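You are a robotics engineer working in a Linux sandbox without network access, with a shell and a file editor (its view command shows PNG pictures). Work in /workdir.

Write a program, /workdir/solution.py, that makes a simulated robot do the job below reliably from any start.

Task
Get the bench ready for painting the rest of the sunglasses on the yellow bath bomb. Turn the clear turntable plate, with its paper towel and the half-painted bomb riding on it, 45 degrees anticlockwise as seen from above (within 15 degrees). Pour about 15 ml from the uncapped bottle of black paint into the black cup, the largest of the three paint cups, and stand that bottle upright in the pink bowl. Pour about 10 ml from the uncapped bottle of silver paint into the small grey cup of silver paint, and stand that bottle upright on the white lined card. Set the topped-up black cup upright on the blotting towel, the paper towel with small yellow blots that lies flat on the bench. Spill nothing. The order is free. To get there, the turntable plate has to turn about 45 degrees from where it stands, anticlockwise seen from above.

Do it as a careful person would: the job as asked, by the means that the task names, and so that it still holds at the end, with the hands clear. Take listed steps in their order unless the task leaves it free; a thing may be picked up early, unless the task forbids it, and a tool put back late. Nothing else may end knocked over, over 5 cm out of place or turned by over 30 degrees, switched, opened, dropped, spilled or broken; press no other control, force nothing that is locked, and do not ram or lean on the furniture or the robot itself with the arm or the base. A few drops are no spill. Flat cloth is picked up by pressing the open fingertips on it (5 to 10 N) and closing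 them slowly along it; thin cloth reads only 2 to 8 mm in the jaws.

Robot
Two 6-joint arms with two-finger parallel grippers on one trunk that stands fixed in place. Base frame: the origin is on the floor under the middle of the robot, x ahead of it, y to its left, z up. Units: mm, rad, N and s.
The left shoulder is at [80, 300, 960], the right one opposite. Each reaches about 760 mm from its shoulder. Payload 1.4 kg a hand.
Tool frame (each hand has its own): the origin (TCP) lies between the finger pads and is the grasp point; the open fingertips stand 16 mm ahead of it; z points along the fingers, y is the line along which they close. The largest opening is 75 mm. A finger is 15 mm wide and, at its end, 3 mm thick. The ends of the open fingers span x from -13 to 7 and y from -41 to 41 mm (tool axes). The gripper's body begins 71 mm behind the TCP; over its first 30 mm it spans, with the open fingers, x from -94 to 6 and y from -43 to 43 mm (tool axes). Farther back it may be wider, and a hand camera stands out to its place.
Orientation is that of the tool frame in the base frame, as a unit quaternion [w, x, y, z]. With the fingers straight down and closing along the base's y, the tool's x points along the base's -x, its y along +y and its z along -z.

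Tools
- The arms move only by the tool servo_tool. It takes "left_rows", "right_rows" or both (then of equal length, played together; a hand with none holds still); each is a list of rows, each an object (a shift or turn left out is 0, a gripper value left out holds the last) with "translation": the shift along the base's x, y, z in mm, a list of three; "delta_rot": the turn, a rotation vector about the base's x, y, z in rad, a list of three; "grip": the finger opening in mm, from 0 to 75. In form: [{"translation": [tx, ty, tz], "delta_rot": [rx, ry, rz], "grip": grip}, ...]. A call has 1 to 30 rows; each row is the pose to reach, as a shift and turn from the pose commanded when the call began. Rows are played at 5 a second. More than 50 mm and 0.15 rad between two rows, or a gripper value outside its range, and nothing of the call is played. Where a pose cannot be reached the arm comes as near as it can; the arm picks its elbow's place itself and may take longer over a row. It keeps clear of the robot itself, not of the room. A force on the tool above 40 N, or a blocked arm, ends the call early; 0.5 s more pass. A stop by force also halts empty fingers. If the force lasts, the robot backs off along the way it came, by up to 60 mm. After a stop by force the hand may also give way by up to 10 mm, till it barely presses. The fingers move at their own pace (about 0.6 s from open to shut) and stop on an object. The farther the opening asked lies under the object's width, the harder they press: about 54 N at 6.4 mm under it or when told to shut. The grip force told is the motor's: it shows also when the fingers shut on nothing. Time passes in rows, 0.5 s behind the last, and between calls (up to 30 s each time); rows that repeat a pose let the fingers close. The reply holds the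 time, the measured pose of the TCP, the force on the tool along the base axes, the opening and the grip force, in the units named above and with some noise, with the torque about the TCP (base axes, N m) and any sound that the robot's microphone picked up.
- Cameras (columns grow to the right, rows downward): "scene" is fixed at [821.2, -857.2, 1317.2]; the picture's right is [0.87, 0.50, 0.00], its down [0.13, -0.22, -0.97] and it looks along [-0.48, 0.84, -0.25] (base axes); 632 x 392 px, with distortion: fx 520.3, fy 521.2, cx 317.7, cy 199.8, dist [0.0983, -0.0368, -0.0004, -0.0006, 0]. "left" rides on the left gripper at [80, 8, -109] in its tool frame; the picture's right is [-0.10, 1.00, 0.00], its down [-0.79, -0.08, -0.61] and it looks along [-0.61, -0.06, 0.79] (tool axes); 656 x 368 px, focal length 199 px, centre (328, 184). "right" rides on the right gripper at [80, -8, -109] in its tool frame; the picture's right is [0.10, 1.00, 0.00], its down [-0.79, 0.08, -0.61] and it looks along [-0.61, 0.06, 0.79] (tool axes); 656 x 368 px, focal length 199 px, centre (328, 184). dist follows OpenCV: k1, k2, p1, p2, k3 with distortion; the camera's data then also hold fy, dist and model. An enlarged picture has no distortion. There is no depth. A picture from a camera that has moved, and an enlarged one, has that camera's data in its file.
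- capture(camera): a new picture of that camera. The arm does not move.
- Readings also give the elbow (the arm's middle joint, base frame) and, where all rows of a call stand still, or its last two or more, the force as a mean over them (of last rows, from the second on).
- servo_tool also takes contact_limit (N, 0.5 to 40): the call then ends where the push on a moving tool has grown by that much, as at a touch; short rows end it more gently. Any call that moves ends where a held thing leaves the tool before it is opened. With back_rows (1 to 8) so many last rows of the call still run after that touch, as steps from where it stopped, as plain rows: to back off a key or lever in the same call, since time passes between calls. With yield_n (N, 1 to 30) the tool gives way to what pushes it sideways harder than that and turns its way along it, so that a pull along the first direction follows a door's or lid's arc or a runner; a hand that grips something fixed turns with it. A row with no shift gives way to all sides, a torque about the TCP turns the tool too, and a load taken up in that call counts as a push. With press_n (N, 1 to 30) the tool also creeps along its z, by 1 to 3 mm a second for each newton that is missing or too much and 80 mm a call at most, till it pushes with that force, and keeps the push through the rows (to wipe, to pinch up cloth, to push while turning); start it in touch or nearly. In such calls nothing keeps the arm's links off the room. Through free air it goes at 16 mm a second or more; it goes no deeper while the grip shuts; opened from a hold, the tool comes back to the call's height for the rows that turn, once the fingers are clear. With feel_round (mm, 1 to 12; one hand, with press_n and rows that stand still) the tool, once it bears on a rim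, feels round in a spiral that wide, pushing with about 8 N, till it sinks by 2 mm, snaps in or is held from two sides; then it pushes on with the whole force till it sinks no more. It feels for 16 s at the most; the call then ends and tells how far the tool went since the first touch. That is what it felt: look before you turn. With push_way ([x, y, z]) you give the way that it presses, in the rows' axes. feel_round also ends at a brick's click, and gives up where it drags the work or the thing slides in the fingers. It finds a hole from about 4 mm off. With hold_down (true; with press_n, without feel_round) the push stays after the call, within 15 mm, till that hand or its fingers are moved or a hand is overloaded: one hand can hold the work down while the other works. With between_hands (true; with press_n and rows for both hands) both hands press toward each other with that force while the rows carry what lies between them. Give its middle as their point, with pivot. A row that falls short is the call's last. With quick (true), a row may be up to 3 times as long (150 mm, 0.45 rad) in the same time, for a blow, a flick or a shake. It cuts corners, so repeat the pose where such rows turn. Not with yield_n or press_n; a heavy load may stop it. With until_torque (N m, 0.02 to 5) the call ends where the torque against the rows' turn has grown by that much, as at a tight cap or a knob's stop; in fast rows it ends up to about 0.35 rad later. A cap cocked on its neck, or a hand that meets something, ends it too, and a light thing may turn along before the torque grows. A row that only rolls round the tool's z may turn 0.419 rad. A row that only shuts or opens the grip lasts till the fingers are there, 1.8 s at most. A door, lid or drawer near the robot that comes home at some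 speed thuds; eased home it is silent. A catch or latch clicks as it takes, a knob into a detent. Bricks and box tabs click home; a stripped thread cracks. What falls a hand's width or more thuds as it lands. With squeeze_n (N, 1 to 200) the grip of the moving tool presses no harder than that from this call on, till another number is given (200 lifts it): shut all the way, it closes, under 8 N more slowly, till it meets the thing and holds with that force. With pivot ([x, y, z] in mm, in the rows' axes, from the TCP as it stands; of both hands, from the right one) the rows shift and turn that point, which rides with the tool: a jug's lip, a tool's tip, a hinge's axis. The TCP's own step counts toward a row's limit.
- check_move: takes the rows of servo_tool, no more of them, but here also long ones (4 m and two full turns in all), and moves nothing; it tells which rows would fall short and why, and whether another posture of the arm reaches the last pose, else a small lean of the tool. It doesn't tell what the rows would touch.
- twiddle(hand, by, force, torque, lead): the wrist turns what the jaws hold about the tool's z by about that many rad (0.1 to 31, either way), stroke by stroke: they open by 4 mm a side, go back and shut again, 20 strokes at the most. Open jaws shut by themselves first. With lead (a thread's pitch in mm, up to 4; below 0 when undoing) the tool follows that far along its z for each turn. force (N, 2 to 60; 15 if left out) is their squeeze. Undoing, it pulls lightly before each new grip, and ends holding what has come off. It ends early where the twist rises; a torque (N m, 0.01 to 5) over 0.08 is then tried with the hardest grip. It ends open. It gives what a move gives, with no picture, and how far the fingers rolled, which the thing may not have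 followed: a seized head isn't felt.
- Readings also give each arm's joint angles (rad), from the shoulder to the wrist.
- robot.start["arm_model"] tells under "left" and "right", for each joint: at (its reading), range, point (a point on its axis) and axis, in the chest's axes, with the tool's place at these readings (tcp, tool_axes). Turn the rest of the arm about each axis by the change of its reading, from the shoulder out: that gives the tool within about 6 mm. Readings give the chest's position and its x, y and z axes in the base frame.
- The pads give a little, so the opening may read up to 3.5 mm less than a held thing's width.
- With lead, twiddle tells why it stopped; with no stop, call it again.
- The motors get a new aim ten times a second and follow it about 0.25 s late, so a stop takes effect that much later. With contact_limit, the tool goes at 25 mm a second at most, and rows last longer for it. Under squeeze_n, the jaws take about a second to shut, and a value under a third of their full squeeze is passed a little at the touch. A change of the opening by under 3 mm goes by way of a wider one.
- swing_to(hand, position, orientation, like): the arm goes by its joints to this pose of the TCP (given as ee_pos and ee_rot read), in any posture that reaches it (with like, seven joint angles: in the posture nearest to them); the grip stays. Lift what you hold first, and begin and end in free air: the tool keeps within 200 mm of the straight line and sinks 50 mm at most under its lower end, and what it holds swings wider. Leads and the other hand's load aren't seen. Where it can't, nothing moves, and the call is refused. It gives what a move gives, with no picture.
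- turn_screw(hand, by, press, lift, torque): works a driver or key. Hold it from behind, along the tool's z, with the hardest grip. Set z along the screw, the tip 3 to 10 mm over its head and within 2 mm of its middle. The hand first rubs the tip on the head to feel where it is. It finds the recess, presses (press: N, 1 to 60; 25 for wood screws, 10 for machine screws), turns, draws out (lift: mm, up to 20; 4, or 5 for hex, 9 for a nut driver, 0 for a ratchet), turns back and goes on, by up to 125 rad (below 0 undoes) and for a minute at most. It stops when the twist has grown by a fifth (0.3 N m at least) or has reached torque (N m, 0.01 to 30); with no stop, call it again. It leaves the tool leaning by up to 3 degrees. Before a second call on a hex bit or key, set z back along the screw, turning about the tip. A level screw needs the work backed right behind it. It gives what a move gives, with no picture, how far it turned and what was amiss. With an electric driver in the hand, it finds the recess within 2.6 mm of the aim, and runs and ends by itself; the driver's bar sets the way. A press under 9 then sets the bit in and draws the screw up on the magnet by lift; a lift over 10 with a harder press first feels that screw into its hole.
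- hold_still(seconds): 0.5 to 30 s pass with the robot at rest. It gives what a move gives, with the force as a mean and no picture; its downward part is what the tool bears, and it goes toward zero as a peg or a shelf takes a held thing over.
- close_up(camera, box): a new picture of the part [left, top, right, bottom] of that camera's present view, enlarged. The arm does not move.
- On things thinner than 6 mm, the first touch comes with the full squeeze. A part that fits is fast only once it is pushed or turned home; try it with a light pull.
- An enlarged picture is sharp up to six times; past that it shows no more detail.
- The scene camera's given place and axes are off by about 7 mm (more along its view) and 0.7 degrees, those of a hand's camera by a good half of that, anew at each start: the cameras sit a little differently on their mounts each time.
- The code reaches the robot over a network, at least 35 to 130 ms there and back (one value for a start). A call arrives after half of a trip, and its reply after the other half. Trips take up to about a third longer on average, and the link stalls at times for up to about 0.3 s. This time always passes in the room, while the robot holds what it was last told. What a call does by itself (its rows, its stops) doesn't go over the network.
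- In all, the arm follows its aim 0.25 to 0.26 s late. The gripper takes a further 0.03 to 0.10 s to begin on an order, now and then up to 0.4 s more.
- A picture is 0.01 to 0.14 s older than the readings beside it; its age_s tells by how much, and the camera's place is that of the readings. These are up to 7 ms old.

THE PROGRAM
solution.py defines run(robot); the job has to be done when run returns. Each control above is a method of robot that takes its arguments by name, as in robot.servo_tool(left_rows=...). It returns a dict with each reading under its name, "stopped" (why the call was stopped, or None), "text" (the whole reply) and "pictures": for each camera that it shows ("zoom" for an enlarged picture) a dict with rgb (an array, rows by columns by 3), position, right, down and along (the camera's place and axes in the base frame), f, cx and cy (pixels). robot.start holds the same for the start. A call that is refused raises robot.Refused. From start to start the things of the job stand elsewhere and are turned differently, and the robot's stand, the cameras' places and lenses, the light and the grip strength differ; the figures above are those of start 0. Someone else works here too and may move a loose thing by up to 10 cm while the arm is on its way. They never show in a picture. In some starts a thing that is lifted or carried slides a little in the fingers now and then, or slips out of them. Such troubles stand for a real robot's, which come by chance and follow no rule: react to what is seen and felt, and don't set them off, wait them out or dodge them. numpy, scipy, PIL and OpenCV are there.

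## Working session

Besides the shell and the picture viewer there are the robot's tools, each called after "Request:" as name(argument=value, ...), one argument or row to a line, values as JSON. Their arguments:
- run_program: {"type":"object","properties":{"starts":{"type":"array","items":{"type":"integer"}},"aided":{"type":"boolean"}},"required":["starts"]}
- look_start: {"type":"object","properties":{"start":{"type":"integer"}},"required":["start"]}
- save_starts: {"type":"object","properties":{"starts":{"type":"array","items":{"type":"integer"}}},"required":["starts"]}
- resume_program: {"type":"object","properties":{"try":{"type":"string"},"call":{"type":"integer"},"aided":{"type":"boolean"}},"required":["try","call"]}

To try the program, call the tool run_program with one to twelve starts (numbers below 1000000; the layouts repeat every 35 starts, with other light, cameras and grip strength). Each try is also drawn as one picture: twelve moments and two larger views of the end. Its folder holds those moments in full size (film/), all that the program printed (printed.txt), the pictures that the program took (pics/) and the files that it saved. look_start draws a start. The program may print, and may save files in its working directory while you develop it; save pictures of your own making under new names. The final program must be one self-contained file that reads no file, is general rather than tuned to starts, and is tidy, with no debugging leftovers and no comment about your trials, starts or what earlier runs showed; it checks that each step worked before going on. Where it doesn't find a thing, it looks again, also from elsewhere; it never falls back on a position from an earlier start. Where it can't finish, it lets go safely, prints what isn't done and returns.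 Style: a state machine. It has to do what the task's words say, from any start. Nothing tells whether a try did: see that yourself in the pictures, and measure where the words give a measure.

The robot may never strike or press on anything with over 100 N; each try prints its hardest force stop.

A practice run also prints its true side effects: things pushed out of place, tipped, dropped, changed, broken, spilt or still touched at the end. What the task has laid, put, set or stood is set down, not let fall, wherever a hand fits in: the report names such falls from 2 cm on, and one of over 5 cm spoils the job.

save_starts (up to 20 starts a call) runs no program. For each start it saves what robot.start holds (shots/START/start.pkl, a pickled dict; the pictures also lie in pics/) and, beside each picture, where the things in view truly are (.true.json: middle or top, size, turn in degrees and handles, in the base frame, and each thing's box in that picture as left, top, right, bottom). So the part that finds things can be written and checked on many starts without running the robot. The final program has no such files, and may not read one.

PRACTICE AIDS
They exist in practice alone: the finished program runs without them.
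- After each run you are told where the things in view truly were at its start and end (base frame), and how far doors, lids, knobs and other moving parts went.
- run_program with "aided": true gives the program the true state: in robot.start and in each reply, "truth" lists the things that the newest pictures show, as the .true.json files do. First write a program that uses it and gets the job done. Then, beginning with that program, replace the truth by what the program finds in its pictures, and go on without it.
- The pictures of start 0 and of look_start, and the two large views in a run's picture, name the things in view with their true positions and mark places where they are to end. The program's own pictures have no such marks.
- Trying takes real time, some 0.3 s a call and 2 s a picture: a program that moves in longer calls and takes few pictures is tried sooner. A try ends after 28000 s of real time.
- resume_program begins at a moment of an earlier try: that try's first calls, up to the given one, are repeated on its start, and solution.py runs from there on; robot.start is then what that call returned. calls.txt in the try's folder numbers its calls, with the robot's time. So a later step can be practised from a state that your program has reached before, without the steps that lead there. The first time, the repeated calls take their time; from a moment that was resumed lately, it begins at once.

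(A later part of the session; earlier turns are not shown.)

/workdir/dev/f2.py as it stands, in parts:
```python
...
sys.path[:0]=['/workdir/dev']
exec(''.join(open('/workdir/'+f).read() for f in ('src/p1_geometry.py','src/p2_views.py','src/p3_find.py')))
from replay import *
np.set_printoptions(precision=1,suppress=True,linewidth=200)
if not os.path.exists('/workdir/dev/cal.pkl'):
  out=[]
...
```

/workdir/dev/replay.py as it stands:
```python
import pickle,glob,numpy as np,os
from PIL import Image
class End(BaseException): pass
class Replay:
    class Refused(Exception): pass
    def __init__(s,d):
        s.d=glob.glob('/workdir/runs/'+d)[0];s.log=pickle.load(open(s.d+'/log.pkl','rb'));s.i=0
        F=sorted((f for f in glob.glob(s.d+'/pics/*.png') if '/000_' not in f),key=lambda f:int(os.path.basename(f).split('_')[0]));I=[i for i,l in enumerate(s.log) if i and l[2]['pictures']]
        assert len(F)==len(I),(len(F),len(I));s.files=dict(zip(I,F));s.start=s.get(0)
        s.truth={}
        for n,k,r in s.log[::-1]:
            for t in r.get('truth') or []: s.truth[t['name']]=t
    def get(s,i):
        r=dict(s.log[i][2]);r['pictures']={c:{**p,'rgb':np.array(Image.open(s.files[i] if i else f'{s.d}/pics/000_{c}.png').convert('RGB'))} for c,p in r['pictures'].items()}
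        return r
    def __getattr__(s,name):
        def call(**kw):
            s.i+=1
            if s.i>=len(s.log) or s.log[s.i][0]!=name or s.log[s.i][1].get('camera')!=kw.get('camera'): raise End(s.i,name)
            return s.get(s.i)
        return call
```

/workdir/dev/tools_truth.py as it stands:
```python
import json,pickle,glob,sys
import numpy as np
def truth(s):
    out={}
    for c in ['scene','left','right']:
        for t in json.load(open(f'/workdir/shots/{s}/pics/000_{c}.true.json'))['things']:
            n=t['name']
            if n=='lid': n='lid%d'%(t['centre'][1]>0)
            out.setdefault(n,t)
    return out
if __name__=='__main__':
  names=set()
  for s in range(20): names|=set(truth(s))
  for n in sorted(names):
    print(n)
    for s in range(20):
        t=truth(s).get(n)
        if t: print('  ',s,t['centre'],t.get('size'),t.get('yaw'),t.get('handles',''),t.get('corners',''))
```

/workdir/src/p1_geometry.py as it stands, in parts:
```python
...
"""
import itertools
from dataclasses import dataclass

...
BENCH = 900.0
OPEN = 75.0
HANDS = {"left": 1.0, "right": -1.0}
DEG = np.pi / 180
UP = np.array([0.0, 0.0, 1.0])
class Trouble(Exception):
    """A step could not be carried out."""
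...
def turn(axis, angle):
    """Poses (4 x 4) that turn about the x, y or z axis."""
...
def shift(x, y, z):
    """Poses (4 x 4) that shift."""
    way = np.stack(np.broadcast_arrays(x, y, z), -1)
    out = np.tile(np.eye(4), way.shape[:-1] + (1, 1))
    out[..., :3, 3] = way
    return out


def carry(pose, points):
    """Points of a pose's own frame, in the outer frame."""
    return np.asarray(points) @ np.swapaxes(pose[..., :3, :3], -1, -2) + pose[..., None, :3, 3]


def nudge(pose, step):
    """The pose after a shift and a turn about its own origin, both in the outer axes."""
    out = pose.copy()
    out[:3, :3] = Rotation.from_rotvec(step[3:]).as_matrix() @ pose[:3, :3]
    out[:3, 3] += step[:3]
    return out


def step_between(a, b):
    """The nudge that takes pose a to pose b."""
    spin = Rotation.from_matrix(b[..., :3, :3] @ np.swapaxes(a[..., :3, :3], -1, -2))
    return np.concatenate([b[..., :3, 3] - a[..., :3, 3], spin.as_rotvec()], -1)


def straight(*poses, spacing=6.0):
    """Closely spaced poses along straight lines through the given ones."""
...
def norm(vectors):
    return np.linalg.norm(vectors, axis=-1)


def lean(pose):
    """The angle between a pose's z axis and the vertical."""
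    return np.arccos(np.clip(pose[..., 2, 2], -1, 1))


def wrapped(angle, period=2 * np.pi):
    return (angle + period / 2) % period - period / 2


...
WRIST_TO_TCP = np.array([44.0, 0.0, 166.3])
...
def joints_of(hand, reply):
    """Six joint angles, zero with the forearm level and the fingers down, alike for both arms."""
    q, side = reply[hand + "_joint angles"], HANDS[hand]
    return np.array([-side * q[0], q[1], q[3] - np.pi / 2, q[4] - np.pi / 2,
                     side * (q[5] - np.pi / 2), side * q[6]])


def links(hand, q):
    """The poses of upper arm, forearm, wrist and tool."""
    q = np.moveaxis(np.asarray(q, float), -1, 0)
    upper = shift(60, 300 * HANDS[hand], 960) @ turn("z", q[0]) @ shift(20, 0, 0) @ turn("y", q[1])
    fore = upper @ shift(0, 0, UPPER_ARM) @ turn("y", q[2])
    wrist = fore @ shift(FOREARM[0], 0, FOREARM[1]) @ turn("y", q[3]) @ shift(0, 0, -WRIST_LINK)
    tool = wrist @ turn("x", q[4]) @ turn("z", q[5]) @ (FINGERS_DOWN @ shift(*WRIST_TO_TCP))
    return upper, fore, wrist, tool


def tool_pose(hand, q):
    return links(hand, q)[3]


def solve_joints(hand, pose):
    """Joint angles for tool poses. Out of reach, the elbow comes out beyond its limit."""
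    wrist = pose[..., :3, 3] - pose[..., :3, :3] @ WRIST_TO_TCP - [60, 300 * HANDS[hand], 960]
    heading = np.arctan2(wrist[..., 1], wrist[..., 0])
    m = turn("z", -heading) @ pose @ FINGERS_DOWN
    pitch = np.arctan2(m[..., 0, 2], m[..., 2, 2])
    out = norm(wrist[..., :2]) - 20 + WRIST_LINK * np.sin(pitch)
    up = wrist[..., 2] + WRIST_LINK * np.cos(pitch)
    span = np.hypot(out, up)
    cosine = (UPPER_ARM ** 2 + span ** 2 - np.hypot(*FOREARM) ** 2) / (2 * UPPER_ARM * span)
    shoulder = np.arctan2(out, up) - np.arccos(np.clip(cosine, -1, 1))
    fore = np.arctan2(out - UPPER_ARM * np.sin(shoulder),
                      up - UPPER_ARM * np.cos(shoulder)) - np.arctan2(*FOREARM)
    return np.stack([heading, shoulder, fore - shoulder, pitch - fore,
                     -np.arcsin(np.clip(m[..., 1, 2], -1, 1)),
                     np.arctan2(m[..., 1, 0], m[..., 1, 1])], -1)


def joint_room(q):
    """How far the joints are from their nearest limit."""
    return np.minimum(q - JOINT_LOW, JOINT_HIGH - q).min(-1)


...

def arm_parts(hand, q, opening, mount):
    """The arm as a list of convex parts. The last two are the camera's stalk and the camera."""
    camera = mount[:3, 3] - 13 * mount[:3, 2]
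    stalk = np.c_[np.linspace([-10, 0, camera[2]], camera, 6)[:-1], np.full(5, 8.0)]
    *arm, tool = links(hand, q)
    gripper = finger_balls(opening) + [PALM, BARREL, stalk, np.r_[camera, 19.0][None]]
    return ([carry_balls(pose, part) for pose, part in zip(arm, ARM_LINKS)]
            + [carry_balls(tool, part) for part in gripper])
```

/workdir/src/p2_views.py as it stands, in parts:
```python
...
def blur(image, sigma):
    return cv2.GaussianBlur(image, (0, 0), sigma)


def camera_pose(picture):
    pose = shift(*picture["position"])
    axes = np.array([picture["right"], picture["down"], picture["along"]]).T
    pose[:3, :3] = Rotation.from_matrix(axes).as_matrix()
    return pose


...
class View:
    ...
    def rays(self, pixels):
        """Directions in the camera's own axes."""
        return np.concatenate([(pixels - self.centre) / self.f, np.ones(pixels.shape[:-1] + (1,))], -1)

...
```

View /workdir/start0/pics/000_scene.png

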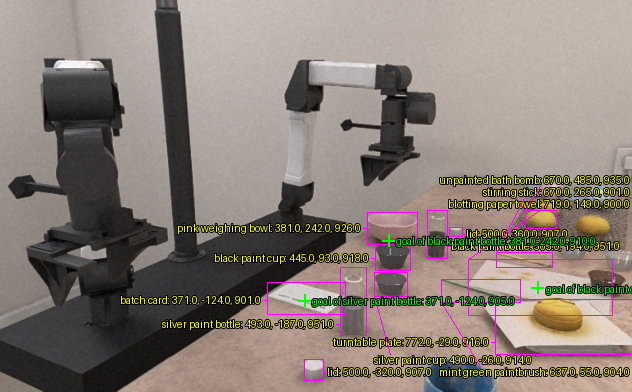

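```bash
cd /workdir; python3 dev/f2.py; python3 -c "
import sys;sys.path.insert(0,'dev')
from tools_truth import *
for n,t in truth(0).items(): print(n,{k:v for k,v in t.items() if k not in('name','box')})
import pickle
d=pickle.load(open('shots/0/start.pkl','rb'));print(d['arm_model']);print(d['text'][:1500])
"; ls runs/005_start1 runs/005_start1/pics runs/005_start1/film
```

```text
1 l [-0.3 -1.1  2.1 -1.4  0.7  1.3] [ 1.2  0.9 -5.4] [-0. -0. -0.  0. -0.] rms [1.  1.8 1.  0.9 0.5 0.5]
1 r [ 0.1  3.8 -4.6  5.1 -0.3  2. ] [-5.8  1.   5.6] [ 0.  0.  0. -0.  0.] rms [1.5 4.3 1.9 1.6 0.5 0.5]
4 l [-0.4  1.7 -2.4  2.7  0.9 -0.6] [ 4.5 -4.6 -0.3] [ 0. -0.  0.  0.  0.] rms [0.8 2.2 1.  0.7 0.4 0.4]
4 r [ 2.  -0.1  0.8  0.1 -4.2  3.2] [ 0.  -1.1 -2.9] [-0.  0.  0. -0. -0.] rms [1.9 1.3 0.8 1.9 0.7 0.4]
8 l [-0.3 -1.3  2.  -1.6  1.4  3.3] [ 7.   2.2 -9.9] [-0. -0. -0. -0. -0.] rms [0.6 1.6 1.3 0.7 0.5 0.4]
8 r [-1.2 -0.7  1.7 -1.1  2.5 -4.4] [ 2.6 -4.  -5.7] [-0. -0. -0.  0. -0.] rms [1.4 2.1 0.8 1.9 0.6 0.4]
10 l [ 0.1 -0.2  0.6 -0.2 -0.2  0.1] [ 3.3 -0.8  1. ] [-0.  0. -0. -0. -0.] rms [0.2 0.7 0.3 1.  0.4 0.4]
10 r [ 0.  -0.4  0.8 -0.4 -0.1 -0.2] [-4.4  4.1  5.4] [-0. -0. -0. -0. -0.] rms [0.3 1.  0.6 0.9 0.4 0.5]
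21 l [ 0.2 -1.5  2.4 -2.  -0.5  0.4] [ 1.2 -1.2 -4.6] [-0. -0. -0.  0. -0.] rms [0.5 2.4 1.2 0.9 0.5 0.5]
21 r [-0.3 -2.5  4.  -3.6  0.5 -1. ] [ 2.2 -1.6 -1.4] [-0. -0. -0.  0. -0.] rms [1.3 3.4 2.1 0.7 0.6 0.5]
28 l [-0.9  3.8 -5.1  5.4  2.5  2.9] [-1.4  0.8  7.1] [ 0. -0.  0.  0.  0.] rms [1.8 4.4 1.9 0.9 0.7 0.2]
28 r [ 0.8  2.  -2.7  2.9 -2.2 -0.6] [ 2.4 -1.3  0.3] [0. 0. 0. 0. 0.] rms [0.6 1.9 1.6 1.1 0.4 0.4]
1 l [-0.1  0.6 -0.8  0.2  0.5  1.2] [ 0.7  0.9 -3.2] [-2.2 -1.5 -3.2  0.1 -0.7] rms [0.4 0.8 0.3 0.4 0.4 0.5]
1 r [-0.1  1.9 -3.8  7.1 -0.5  2.3] [-6.2  1.2  3.4] [ 17.4   3.5 -13.8   0.3  -0.8] rms [1.2 0.9 0.5 0.6 0.5 0.4]
4 l [-0.2  0.3 -0.6  2.7  0.8 -0.7] [ 4.5 -4.3 -1.9] [ 8.2 -1.1 -3.7  0.  -0.3] rms [0.4 0.6 0.4 0.5 0.4 0.4]
4 r [ 1.2  1.  -0.3  1.4 -3.8  3.8] [-0.8 -1.4 -1.2] [ 3.8  5.4 -4.4 -0.1 -1.4] rms [0.4 0.7 0.4 0.4 0.5 0.4]
8 l [-0.4  0.6 -1.6  0.6  1.4  3.4] [ 6.3  1.9 -7.6] [-2.6  0.8 -4.5  0.  -0.5] rms [0.3 0.5 0.3 0.4 0.5 0.4]
8 r [-0.7  1.2 -0.4  0.6  2.4 -4.8] [ 1.9 -3.7 -3.4] [ 1.6 -4.  -4.6 -0.1 -1.5] rms [0.5 0.7 0.4 0.3 0.4 0.4]
10 l [ 0.1  0.4 -0.2  0.6 -0.2  0.2] [ 3.  -0.7  1.8] [ 1.8  0.4 -2.6  0.  -0.7] rms [0.2 0.6 0.3 0.3 0.4 0.4]
10 r [ 0.   0.5 -0.3  0.4 -0.1 -0.1] [-4.8  4.1  6.5] [-0.2  0.  -1.6 -0.  -0.6] rms [0.3 0.6 0.4 0.3 0.4 0.5]
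21 l [ 0.2  0.6 -0.5 -0.5 -0.6  0.4] [ 0.6 -1.2 -1.9] [-4.3  0.1 -1.4  0.1 -0.7] rms [0.3 0.7 0.4 0.4 0.4 0.5]
21 r [ 0.   0.7 -1.  -1.2  0.4 -1.3] [ 1.4 -1.7  2.6] [-8.  -2.2 -2.8 -0.  -0.7] rms [0.4 0.6 0.4 0.4 0.4 0.5]
28 l [-0.3  1.  -2.4  5.7  2.5  2.4] [-1.3  1.4  4. ] [15.1 -5.2 -9.  -0.2 -0.2] rms [0.9 0.7 0.5 0.5 0.4 0.2]
28 r [ 0.8  0.8 -1.   3.1 -2.5 -0.5] [ 2.3 -1.  -0.8] [ 8.8  2.7 -4.2  0.5 -0.5] rms [0.5 0.6 0.4 0.4 0.4 0.3]
turntable plate {'centre': [772.0, -29.0, 916.0], 'handles': [[733.0, 36.0, 916.0]], 'moves': 'turns', 'axis': [0.0, 0.0, 1.0], 'pivot': [772.0, -29.0, 918.0], 'now': 0.0, 'shut_open': [0.0, 360.0]}
black paint bottle {'centre': [505.0, 194.0, 951.0], 'size': [38.0, 38.0, 103.0], 'yaw': 179.0, 'tilt': 0, 'foot_top_z': [900.0, 1003.0]}
black paint cup {'centre': [445.0, 93.0, 918.0], 'size': [66.0, 65.0, 36.0], 'yaw': 84.0, 'tilt': 0, 'foot_top_z': [900.0, 936.0]}
pink weighing bowl {'centre': [381.0, 242.0, 926.0], 'size': [116.0, 113.0, 51.0], 'yaw': -107.0, 'tilt': 0, 'foot_top_z': [900.0, 951.0]}
silver paint bottle {'centre': [493.0, -187.0, 951.0], 'size': [38.0, 38.0, 103.0], 'yaw': -129.0, 'tilt': 0, 'foot_top_z': [900.0, 1003.0]}
silver paint cup {'centre': [490.0, -26.0, 914.0], 'size': [55.0, 53.0, 27.0], 'yaw': -169.0, 'tilt': 0, 'foot_top_z': [900.0, 927.0]}
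batch card {'centre': [371.0, -124.0, 901.0], 'size': [127.0, 76.0, 2.0], 'yaw': 177.0, 'tilt': 0, 'foot_top_z': [900.0, 902.0]}
blotting paper towel {'centre': [719.0, 149.0, 900.0], 'corners': [[833.0, 74.0, 900.0], [833.0, 224.0, 900.0], [605.0, 225.0, 900.0], [605.0, 75.0, 900.0]], 'top_z': 901.0, 'own_corners': [[605.0, 225.0, 900.0], [605.0, 75.0, 900.0], [833.0, 74.0, 900.0], [833.0, 224.0, 900.0]], 'lies_open': 1.0}
lid1 {'centre': [500.0, 360.0, 907.0], 'size': [27.0, 27.0, 15.0], 'yaw': -90.0, 'tilt': 0, 'foot_top_z': [900.0, 915.0]}
lid0 {'centre': [500.0, -320.0, 907.0], 'size': [27.0, 27.0, 15.0], 'yaw': -90.0, 'tilt': 0, 'foot_top_z': [900.0, 915.0]}
stirring stick {'centre': [670.0, 265.0, 901.0], 'size': [114.0, 10.0, 2.0], 'yaw': -12.0, 'tilt': 0, 'foot_top_z': [900.0, 902.0]}
blue mould plunger {'centre': [640.0, -445.0, 932.0], 'size': [68.0, 68.0, 65.0], 'yaw': -90.0, 'tilt': 0, 'foot_top_z': [900.0, 965.0]}
unpainted bath bomb {'centre': [670.0, 485.0, 935.0], 'size': [68.0, 68.0, 34.0], 'yaw': -145.0, 'tilt': 0, 'foot_top_z': [918.0, 952.0]}
mint green paintbrush {'centre': [637.0, 55.0, 904.0], 'size': [166.0, 7.0, 7.0], 'yaw': -12.0, 'tilt': 1, 'foot_top_z': [899.0, 909.0]}
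{'left': {'at': [0.00105, 0.08517, 0.0, 1.52594, 1.52786, 1.57795, -0.00506], 'range': [[-2.58309, 3.01942], [-1.53589, 2.05949], [0.0, 0.0], [0.03491, 3.05433], [-1.53589, 1.53589], [0.03491, 3.10669], [-2.05949, 2.05949]], 'point': [[60.0, 300.0, -40.9], [80.0, 300.0, 0.0], [80.0, 300.0, 0.0], [102.5, 299.9, 263.0], [349.7, 299.7, 313.1], [389.4, 299.6, 239.2], [350.0, 299.9, 203.8]], 'axis': [[0.0, 0.0, -1.0], [0.0011, 1.0, 0.0], [0.0, 0.0, 0.0], [0.0011, 1.0, 0.0], [0.0011, 1.0, 0.0], [1.0, -0.0011, 0.0026], [-0.0026, -0.0072, 1.0]], 'slides': [False, False, False, False, False, False, False], 'tcp': [306.3, 301.1, 72.7], 'tool_axes': [[-1.0, 0.0061, -0.0026], [0.0061, 1.0, 0.0072], [0.0026, 0.0072, -1.0]]}, 'right': {'at': [-0.63216, 0.02426, 0.0, 1.58493, 1.52908, 1.56678, -0.62675], 'range': [[-2.58309, 3.01942], [-1.53589, 2.05949], [0.0, 0.0], [0.03491, 3.05433], [-1.53589, 1.53589], [0.03491, 3.10669], [-2.05949, 2.05949]], 'point': [[60.0, -300.0, -40.9], [76.1, -311.8, 0.0], [76.1, -311.8, 0.0], [81.3, -315.6, 263.9], [280.7, -461.6, 314.5], [312.7, -485.1, 240.6], [281.1, -461.7, 205.2]], 'axis': [[0.0, 0.0, 1.0], [0.5909, 0.8068, 0.0], [0.0, 0.0, 0.0], [0.5909, 0.8068, 0.0], [0.5909, 0.8068, 0.0], [-0.8068, 0.5909, -0.0033], [0.005, 0.0013, -1.0]], 'slides': [False, False, False, False, False, False, False], 'tcp': [237.7, -461.3, 73.9], 'tool_axes': [[-1.0, 0.0054, -0.005], [0.0054, 1.0, 0.0014], [0.005, 0.0013, -1.0]]}}
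clock: 0.0
left_ee_pos: [306.2, 301.0, 1032.8]
left_ee_rot: [0.001, 0.003, 1.0, 0.004]
left_wrist_force: [-0.4, -0.1, 0.8]
left_ft_torque: [-0.03, 0.01, 0.0]
left_width: 75.1
left_gripper_force: 0.1
left_joint angles: [0.002, 0.086, 0.0, 1.525, 1.527, 1.578, -0.005]
left_elbow: [102.1, 300.1, 1223.0]
right_ee_pos: [237.6, -461.3, 1034.0]
right_ee_rot: [0.003, 0.003, 1.0, 0.001]
right_wrist_force: [0.1, 0.6, 0.8]
right_ft_torque: [0.01, -0.02, 0.0]
right_width: 75.1
right_gripper_force: 0.1
right_joint angles: [-0.632, 0.024, 0.0, 1.585, 1.529, 1.567, -0.627]
right_elbow: [81.0, -315.9, 1224.0]
chest position: [0.0, 0.2, 960.0]
chest axes: [[1.0, 0.0, 0.0], [0.0, 1.0, 0.0], [0.0, 0.0, 1.0]]
runs/005_start1:
calls.txt
film
film.png
log.pkl
pics
printed.txt
solution.py

runs/005_start1/film:
00_0s.png
01_3s.png
02_3s.png
03_8s.png
04_8s.png
05_14s.png
06_14s.png
07_21s.png
08_21s.png
09_29s.png
10_29s.png
11_29s.png

runs/005_start1/pics:
000_left.json
000_left.png
000_right.json
000_right.png
000_scene.json
000_scene.png
002_left.json
002_left.png
003_right.json
003_right.png
004_scene.json
004_scene.png
006_left.json
006_left.png
007_zoom.json
007_zoom.png
008_right.json
008_right.png
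009_zoom.json
009_zoom.png
012_left.json
012_left.png
013_zoom.json
013_zoom.png
014_right.json
014_right.png
015_zoom.json
015_zoom.png
018_left.json
018_left.png
019_right.json
019_right.png
021_left.json
021_left.png
022_right.json
022_right.png
025_left.json
025_left.png
026_right.json
026_right.png
028_left.json
028_left.png
029_zoom.json
029_zoom.png
030_right.json
030_right.png
031_zoom.json
031_zoom.png
034_left.json
034_left.png
035_right.json
035_right.png
```

```bash
cd /workdir; cat > dev/f3.py <<'EOF'
import sys,time,pickle,os
exec(''.join(open('/workdir/'+f).read() for f in ('src/p1_geometry.py','src/p2_views.py')))
np.set_printoptions(precision=2,suppress=True,linewidth=220)
D=pickle.load(open('/workdir/dev/cal.pkl','rb'))
def grav(h,Q):
    up,fo,wr,to=links(h,Q)
    out=up[...,:3,:3]@np.zeros(3)+np.stack([np.cos(Q[...,0]),np.sin(Q[...,0]),0*Q[...,0]],-1)
    pts=[(carry(up,[[0,0,150]])[...,0,:],1.0),(carry(fo,[[150,0,58]])[...,0,:],1.0),(carry(wr,[[40,0,20]])[...,0,:],0.5),(carry(to,[[-40,0,-110]])[...,0,:],1.0)]
    T=np.zeros(Q.shape)
    for j,(o,k) in enumerate(((up[...,:3,3],0),(fo[...,:3,3],1),(carry(fo,[[245,0,60]])[...,0,:],2))):
        T[...,j+1]=sum(m*((p-o)*out).sum(-1) for p,m in pts[k:])/100
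    return T
for mode in ('base','base+sag','base+sag+gain','base+sag+rot','sag+gain'):
  print(mode);R=[]
  for s,h,Q,P,m in D:
    o=shift(60,300*HANDS[h],920);G=grav(h,Q)
    sig=np.r_[[3]*6,[8]*3,[.4]*3,[15 if 'base' in mode else 1e-3]*3,[1 if 'rot' in mode else 1e-4]*3,[.3 if 'sag' in mode else 1e-5]*3,[1 if 'gain' in mode else 1e-5]*6]
    def f(x):
        x=x*sig
        B=nudge(o,x[12:18]*[1,1,1,DEG,DEG,0])@np.linalg.inv(o)
        e=step_between(B@tool_pose(h,Q+(x[:6]+G*np.r_[0,x[18:21],0,0]+Q*x[21:27])*DEG)@nudge(m,x[6:12]*[1,1,1,DEG,DEG,DEG]),P)/np.repeat([.5,.15*DEG],3)
        return np.r_[e.ravel(),x/sig]
    r=least_squares(f,np.zeros(27));x=r.x*sig;e=r.fun[:-27].reshape(-1,6)*np.repeat([.5,.15],3);R.append(e)
    if mode in('base+sag','base+sag+gain'): print(s,h[0],x[:6],x[12:15],x[18:21],x[21:],'rms',e.std(0))
  print('ALL',np.concatenate(R).std(0))
  if mode=='base+sag': print(np.mean(R,0));print(G)
EOF
python3 dev/f3.py
```

```text
base
ALL [0.56 0.67 0.57 0.35 0.14 0.13]
base+sag
1 l [-0.06  0.23  0.18 -1.03  0.6   1.13] [-5.49 -2.01  0.87] [-0.01 -0.01  0.23] [-0.  0. -0. -0. -0. -0.] rms [0.41 0.75 0.31 0.3  0.11 0.15]
1 r [-0.14  2.06 -4.8   6.24 -0.27  2.26] [ 14.01   2.23 -11.28] [-0.05  0.18  0.56] [-0. -0. -0. -0.  0. -0.] rms [0.93 0.84 0.65 0.42 0.1  0.14]
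4 l [-0.24 -0.09 -0.06  2.06  0.83 -0.73] [ 7.08 -1.25 -2.17] [ 0.02 -0.04  0.35] [-0.  0.  0.  0. -0. -0.] rms [0.33 0.57 0.35 0.2  0.07 0.11]
4 r [ 1.2  -0.24  2.88 -0.92 -3.89  3.86] [-2.47  5.83  3.98] [ 0.03 -0.24  0.22] [ 0.  0.  0. -0.  0. -0.] rms [0.39 0.78 0.73 0.53 0.14 0.11]
8 l [-0.41  0.21 -0.05 -0.49  1.42  3.39] [-5.16  0.8  -1.37] [ 0.01 -0.16  0.33] [-0.  0.  0. -0.  0. -0.] rms [0.32 0.48 0.38 0.24 0.09 0.12]
8 r [-0.71  0.5   2.83 -1.59  2.31 -4.83] [-5.72 -3.62  3.79] [-0.03 -0.32  0.2 ] [ 0. -0.  0.  0.  0. -0.] rms [0.55 0.84 0.7  0.57 0.16 0.12]
10 l [ 0.07  0.06  0.97 -0.53 -0.2   0.15] [-1.46  0.34  1.36] [-0.01 -0.08  0.18] [-0.  0. -0. -0.  0. -0.] rms [0.22 0.55 0.22 0.3  0.11 0.13]
10 r [ 0.02  0.09  0.5  -0.52 -0.11 -0.14] [-2.82  0.11  1.69] [ 0.01 -0.03  0.1 ] [-0.  0. -0. -0.  0. -0.] rms [0.32 0.53 0.39 0.27 0.11 0.14]
21 l [ 0.23 -0.1   0.93 -2.1  -0.52  0.35] [-7.75 -0.38  3.63] [ 0.01 -0.04  0.3 ] [-0.  0.  0. -0. -0. -0.] rms [0.32 0.69 0.4  0.31 0.09 0.16]
21 r [ 0.04  0.01  0.52 -2.47  0.36 -1.27] [-11.19  -2.24   1.46] [ 0.02 -0.11  0.24] [-0. -0. -0.  0.  0. -0.] rms [0.44 0.59 0.44 0.28 0.09 0.14]
28 l [-0.32  1.27 -3.3   5.84  2.33  2.49] [14.67 -4.05 -9.93] [-0.01  0.02  0.52] [-0. -0.  0. -0. -0. -0.] rms [0.68 0.69 0.58 0.21 0.11 0.07]
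28 r [ 0.74  0.78 -1.7   2.13 -2.15 -0.61] [ 6.35  0.26 -1.17] [-0.04  0.24  0.26] [-0. -0.  0.  0.  0. -0.] rms [0.48 0.59 0.91 0.28 0.12 0.14]
ALL [0.49 0.67 0.54 0.35 0.11 0.13]
[[-0.27  0.03  0.2   0.05 -0.09 -0.05]
 [-0.44 -0.13  0.23 -0.26 -0.12 -0.14]
 [ 0.12  0.65 -0.38  0.34 -0.18  0.17]
 [-0.32 -0.84  0.15 -0.01  0.09 -0.17]
 [ 0.46  0.16 -0.39  0.45 -0.16  0.13]
 [ 0.63 -0.36  0.05 -0.45 -0.11 -0.06]
 [-0.34  1.1  -0.31 -0.31 -0.19  0.08]
 [ 0.16 -0.61  0.44  0.38 -0.12  0.05]]
[[ 0.    5.77  5.27  0.73  0.    0.  ]
 [ 0.    8.69  5.43  0.61  0.    0.  ]
 [ 0.    9.22  5.42  0.64  0.    0.  ]
 [ 0.   11.12  5.63  1.15  0.    0.  ]
 [ 0.    7.02  5.34  0.69  0.    0.  ]
 [ 0.    8.6   5.2   0.84  0.    0.  ]
 [ 0.    9.22  5.42  0.65  0.    0.  ]
 [ 0.    8.8   5.43  0.58  0.    0.  ]]
base+sag+gain
1 l [-0.05  0.26  0.8  -1.4   0.6   1.12] [-6.24 -2.08  2.38] [-0.01 -0.05  0.07] [-0.15 -0.05 -0.06 -0.41 -0.03 -0.03] rms [0.36 0.78 0.32 0.3  0.09 0.12]
1 r [-0.13  1.84 -3.24  5.79 -0.27  2.25] [13.05  2.17 -9.39] [-0.01 -0.    0.16] [-0.2  -0.35 -0.05 -1.45  0.2  -0.05] rms [0.73 0.87 0.63 0.41 0.07 0.15]
4 l [-0.21 -0.06  0.59  1.51  0.83 -0.75] [ 6.13 -1.38 -0.09] [ 0.01 -0.06  0.08] [-0.21 -0.04 -0.21 -0.41 -0.3  -0.03] rms [0.23 0.54 0.34 0.2  0.04 0.08]
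4 r [ 1.19 -0.03  2.93 -0.7  -3.9   3.87] [-1.62  5.92  3.18] [-0.02 -0.28  0.18] [ 0.15  0.31 -0.14 -0.1   0.26 -0.03] rms [0.38 0.73 0.68 0.52 0.13 0.15]
8 l [-0.4   0.37  0.33 -0.95  1.42  3.39] [-5.54  0.78  0.3 ] [-0.02 -0.14  0.13] [-0.1   0.05 -0.34 -0.08 -0.02 -0.07] rms [0.3  0.48 0.38 0.22 0.07 0.09]
8 r [-0.72  0.44  3.1  -1.46  2.31 -4.82] [-5.27 -3.55  3.41] [-0.02 -0.39  0.16] [ 0.08 -0.11 -0.05 -0.37  0.37 -0.02] rms [0.55 0.82 0.66 0.55 0.14 0.15]
10 l [ 0.08  0.07  1.52 -0.78 -0.2   0.15] [-1.94  0.28  2.34] [-0.01 -0.12  0.1 ] [-0.1   0.01  0.09 -0.32  0.05 -0.04] rms [0.21 0.58 0.24 0.29 0.1  0.11]
10 r [ 0.03 -0.04  0.97 -0.71 -0.11 -0.14] [-3.58  0.04  2.51] [ 0.05 -0.07  0.08] [-0.15 -0.16  0.35 -0.33 -0.02 -0.05] rms [0.26 0.55 0.38 0.27 0.09 0.11]
21 l [ 0.25 -0.14  1.58 -2.53 -0.52  0.35] [-8.42 -0.47  5.32] [ 0.03 -0.07  0.15] [-0.15 -0.13  0.   -0.32 -0.02 -0.08] rms [0.27 0.72 0.43 0.3  0.08 0.12]
21 r [ 0.05  0.27  0.99 -2.86  0.35 -1.27] [-11.74  -2.29   3.  ] [-0.03 -0.11  0.08] [-0.12  0.22 -0.2  -0.2  -0.02 -0.05] rms [0.41 0.59 0.44 0.28 0.08 0.13]
28 l [-0.3   1.17 -2.12  5.18  2.34  2.47] [13.69 -4.16 -7.42] [-0.   -0.08  0.1 ] [-0.22 -0.3  -0.55 -0.72 -0.13 -0.04] rms [0.56 0.65 0.59 0.21 0.08 0.08]
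28 r [ 0.76  0.32 -1.1   1.98 -2.14 -0.61] [ 5.92  0.18 -0.53] [0.05 0.2  0.14] [-0.09 -0.46  0.49 -0.78 -0.06 -0.08] rms [0.39 0.6  0.87 0.28 0.1  0.12]
ALL [0.41 0.67 0.53 0.34 0.1  0.12]
base+sag+rot
ALL [0.45 0.69 0.36 0.11 0.09 0.13]
sag+gain
ALL [1.07 1.32 0.84 0.35 0.18 0.37]
```

```bash
cd /workdir; python3 - <<'EOF'
import re
p='src/p1_geometry.py';s=open(p).read()
s=s.replace("import itertools\n","import functools\nimport itertools\n")
s=s.replace('''def links(hand, q):
    """The poses of upper arm, forearm, wrist and tool."""''','''def links(base, q):
    """The poses of upper arm, forearm, wrist and tool, for an arm that stands on the pose base."""''')
s=s.replace("upper = shift(60, 300 * HANDS[hand], 960) @ turn","upper = base @ turn")
s=s.replace('''def tool_pose(hand, q):
    return links(hand, q)[3]''','''def tool_pose(base, q):
    return links(base, q)[3]''')
s=s.replace('def solve_joints(hand, pose):','def solve_joints(base, pose):')
s=s.replace("    wrist = pose[..., :3, 3] - pose[..., :3, :3] @ WRIST_TO_TCP - [60, 300 * HANDS[hand], 960]\n","    pose = np.linalg.inv(base) @ pose\n    wrist = pose[..., :3, 3] - pose[..., :3, :3] @ WRIST_TO_TCP\n")
s=s.replace("def arm_parts(hand, q, opening, mount):","def arm_parts(base, q, opening, mount):").replace("*arm, tool = links(hand, q)","*arm, tool = links(base, q)")
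s=s.replace('''def wrapped(''','''def levelled(poses):
    """The poses turned the shortest way, about their origins, till their z axes point up."""
    axis = np.cross(poses[..., :3, 2], UP)
    spin = Rotation.from_rotvec(axis * (lean(poses) / (norm(axis) + 1e-12))[..., None])
    out = poses.copy()
    out[..., :3, :3] = spin.as_matrix() @ poses[..., :3, :3]
    return out


def wrapped(''')
open(p,'w').write(s)
EOF
cat > src/p5_arm.py <<'EOF'
# ---------------------------------------------------------------- driving an arm

FINGERTIP = np.array([6.5, 0.0, 16.5])
FINGERTIP_BOX = [235, 110, 421, 214]
ROWS_A_CALL = 29
FAST, STEADY, GENTLE = 190.0, 90.0, 40.0


class Arm:
    """One arm. Its joints and poses are the true ones: readings plus what the pictures have shown."""

    def __init__(self, robot, hand):
        self.robot, self.hand, self.reply = robot, hand, robot.start
        self.base = self.read_base = shift(60, 300 * HANDS[hand], 960)
        self.offset = self.usual_offset = np.zeros(6)
        self.aim = self.read_pose
        self.mount = np.linalg.inv(self.aim) @ camera_pose(robot.start["pictures"][hand])
        self.opening = OPEN
        self.load = None
        self.hold = None

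    @property
    def read_joints(self):
        return joints_of(self.hand, self.reply)

    @property
    def read_pose(self):
        return tool_pose(self.read_base, self.read_joints)

    @property
    def joints(self):
        return self.read_joints + self.offset

    @property
    def pose(self):
        return self.tool(self.joints)

    @property
    def width(self):
        return self.reply[self.hand + "_width"]

    def tool(self, q):
        return tool_pose(self.base, q)

    def solve(self, poses):
        return solve_joints(self.base, poses)

    def room(self, q):
        return joint_room(q - self.offset)

    def parts(self):
        return arm_parts(self.base, self.joints, self.width, self.mount)

    def balls(self, q, opening):
        return np.concatenate(arm_parts(self.base, q, opening, self.mount), -2)

    def rows(self, aims):
        """Servo rows for the given aims, the last of which becomes the arm's aim."""
        steps = step_between(self.aim, np.array(aims))
        self.aim = aims[-1]
        return [{"translation": s[:3].tolist(), "delta_rot": s[3:].tolist(), "grip": float(self.opening)}
                for s in steps]

    def take(self, reply):
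        self.reply = reply
        if reply["stopped"]:
            self.aim = self.read_pose

    def send(self, aims, **options):
        self.take(self.robot.servo_tool(**{self.hand + "_rows": self.rows(aims)}, **options))
        if self.reply["stopped"]:
            raise Trouble(f"the {self.hand} arm was stopped: {self.reply['stopped']}")

    def paced(self, path, speed, keep_lead=False):
        """Splits a path of postures into calls, each a list of aims that sets off and ends softly."""
        aims = tool_pose(self.read_base, path - self.offset)
        lead = step_between(aims[0], self.aim)
        steps = step_between(aims[:-1], aims[1:])
        effort = np.max([norm(steps[:, :3]), 290 * norm(steps[:, 3:]),
                         220 * np.abs(np.diff(path, axis=0)).max(1)], 0)
        clock = np.r_[0, np.cumsum(effort + 1e-6)] / speed * 5
        calls = int(clock[-1] / (ROWS_A_CALL - 4)) + 1
        count = int(clock[-1] / calls) + 4
        pace = np.minimum(np.minimum(np.arange(count), np.arange(count)[::-1]) + 0.5, 3)
        out = []
        for call in range(calls):
            done = (call + np.cumsum(pace) / pace.sum()) / calls
            postures = np.stack([np.interp(done * clock[-1], clock, q) for q in path.T], -1)
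            out.append([nudge(aim, lead * (1 if keep_lead else 1 - part))
                        for aim, part in zip(tool_pose(self.read_base, postures - self.offset), done)])
        return out

    def follow(self, path, speed, keep_lead=False):
        """Plays a path of postures. With keep_lead the aim stays as far ahead of the tool as it is."""
        for aims in self.paced(path, speed, keep_lead):
            self.send(aims + aims[-1:])

    def move(self, *poses, speed=STEADY, keep_lead=False):
        """Moves the tool along straight lines."""
        self.follow(self.solve(straight(self.pose, *poses)), speed, keep_lead)

    def settle(self, goal, within=1.0, tries=3):
        """Leads the aim on until the soft joints have brought the tool to the goal."""
        for _ in range(tries):
            miss = step_between(self.pose, goal)
            if norm(miss[:3]) < within and norm(miss[3:]) < 0.7 * DEG * within:
                return
            limit = np.repeat([8, 0.05], 3)
            self.send([nudge(self.aim, np.clip(0.9 * miss, -limit, limit))] * 2)

    def grip(self, opening, **options):
        self.opening = opening
        self.send([self.aim] * 3, **options)

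    def saw_from(self, camera):
        """Takes over the camera pose that a located picture has shown."""
        def misfit(extra):
            miss = step_between(self.tool(self.read_joints + self.usual_offset + extra),
                                camera @ np.linalg.inv(self.mount))
            return np.r_[miss[:3] / 0.15, miss[3:] / (0.08 * DEG), extra / (0.6 * DEG)]
        self.offset = self.usual_offset + least_squares(misfit, np.zeros(6)).x


def follow_together(arms, paths):
    """Plays a path with each arm at the same time."""
    for calls in itertools.zip_longest(*(arm.paced(path, FAST) for arm, path in zip(arms, paths))):
        calls = [aims or [arm.aim] for arm, aims in zip(arms, calls)]
        count = max(map(len, calls)) + 1
        reply = arms[0].robot.servo_tool(**{arm.hand + "_rows": arm.rows(aims + aims[-1:] * (count - len(aims)))
                                            for arm, aims in zip(arms, calls)})
        for arm in arms:
            arm.take(reply)
        if reply["stopped"]:
            raise Trouble(f"the arms were stopped: {reply['stopped']}")


def fingertips_in_camera(views, opening):
    """Rays to the two fingertips and how far these are apart, from close-ups against the bench."""
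    grey = blur(np.max([view.rgb.mean(-1) for view in views], 0).astype(np.float32), 1.0)
    dark = grey < (np.percentile(grey, 60) + np.percentile(grey[-20:], 10)) / 2
    labels, count = ndimage.label(dark)
    if count < 2:
        raise Trouble("the fingertips do not show in the hand's camera")
    tips = []
    for finger in 1 + np.argsort(-np.bincount(labels.ravel())[1:])[:2]:
        pixels = np.argwhere(labels == finger)[:, ::-1]
        top = pixels[:, 1].min()
        tips.append([pixels[pixels[:, 1] <= top + 4, 0].mean(), top])
    return views[0].rays(np.array(tips)), opening + 3.3


def mount_from_tips(rotation, rays, apart):
    """The camera's pose in the tool, given its turn and the rays to the two fingertips."""
    ways = rays @ rotation.T
    ways /= norm(ways[:, ::2])[:, None]
    mount = shift(*(FINGERTIP - ways.mean(0) * apart / abs(ways[0, 1] - ways[1, 1])))
    mount[:3, :3] = rotation
    return mount


# How far these may be off: an arm's joints, its camera's turn, its base's place and turn.
ARM_SPREAD = np.repeat([2.5 * DEG, 0.35 * DEG, 8.0, 1 * DEG], [6, 3, 3, 3])


def calibrate(arms, tips, shots, views):
    """Fits each arm's joint offsets, camera mount and base to the registered views, and these to scale."""
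    middle = np.array([550.0, 0.0, BENCH])

    def in_base(x, pose):
        out = turn("z", x[0] * DEG) @ shift(*-middle) @ pose
        out[:3, 3] = middle + (1 + x[1] / 100) * out[:3, 3] + [10 * x[2], 10 * x[3], 0]
        return out

    def builds(x):
        for arm, tip, error in zip(arms, tips, x[4:].reshape(len(arms), -1) * ARM_SPREAD):
            turned = nudge(arm.mount, np.r_[0, 0, 0, error[6:9]])
            yield error[:6], mount_from_tips(turned[:3, :3], *tip), nudge(arm.read_base, error[9:])

    def misfit(x):
        out = [x[4:]]
        for (offset, mount, base), taken in zip(builds(x), shots):
            readings, poses = zip(*((q, in_base(x, view.pose)) for q, view in taken if view.located))
            miss = step_between(tool_pose(base, readings + offset) @ mount, np.array(poses))
            out.append((miss / np.repeat([0.6, 0.15 * DEG], 3)).ravel())
        return np.concatenate(out)

    if min(sum(view.located for _, view in taken) for taken in shots) < 4:
        raise Trouble("too few pictures show the bench top")
    fit = least_squares(misfit, np.zeros(4 + len(arms) * len(ARM_SPREAD)), loss="soft_l1", f_scale=3.0)
    for arm, (offset, mount, base) in zip(arms, list(builds(fit.x))):
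        arm.offset = arm.usual_offset = offset
        arm.mount, arm.base = mount, base
    for view in views:
        view.pose = view.expected = in_base(fit.x, view.pose) if view.located else view.expected
    return np.sqrt(np.mean(fit.fun ** 2))


EOF
cat dev/s1.py
```

```text
import sys;sys.path[:0]=['/workdir','/workdir/dev']
from replay import *
exec(''.join(open('/workdir/'+f).read() for f in ('src/p1_geometry.py','src/p2_views.py','src/p5_arm.py','dev/ex3.py')))
ims=[]
for s in (1,4,8,10,21,28):
    R=Replay(f'005_start{s}');arms,views,sc,_=survey(R)
    for v in views: v.texture()
    pickle.dump(([v.__dict__ for v in views],R.truth),open(f'/workdir/dev/sv{s}.pkl','wb'))
    T=R.truth
    def tone(n,z,off=(0,0)):
        c=np.array(T[n]['centre'])+[*off,0];c[2]=z;o=[]
        for v in views:
            if v.at_points(v.free,c[None,None])[0,0]>.9: o.append(v.at_points(blur(v.tones,1),c[None,None])[0,0]-v.bench_tone)
        return np.median(o,0).round(2)
    np.set_printoptions(precision=2,linewidth=200)
    print(s,'bench',views[3].bench_tone,'BC',tone('black paint cup',925,(22,0)),'SC',tone('silver paint cup',920),'BB',tone('black paint bottle',915),'SB',tone('silver paint bottle',915),'bowl',tone('pink weighing bowl',930),'card',tone('batch card',901),'towel',tone('blotting paper towel',901),'tt',tone('turntable plate',918,(-80,0)),'bomb',tone('turntable plate',930,(-15,0)))
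    if s in (4,21): ims+=[np.where(v.free[...,None]>.5,v.rgb,v.rgb//2+np.uint8([0,60,0])) for v in (views[5],views[6],views[7])]
Image.fromarray(np.vstack([np.hstack(ims[:3]),np.hstack(ims[3:])])).save('/workdir/v/a.png')
```

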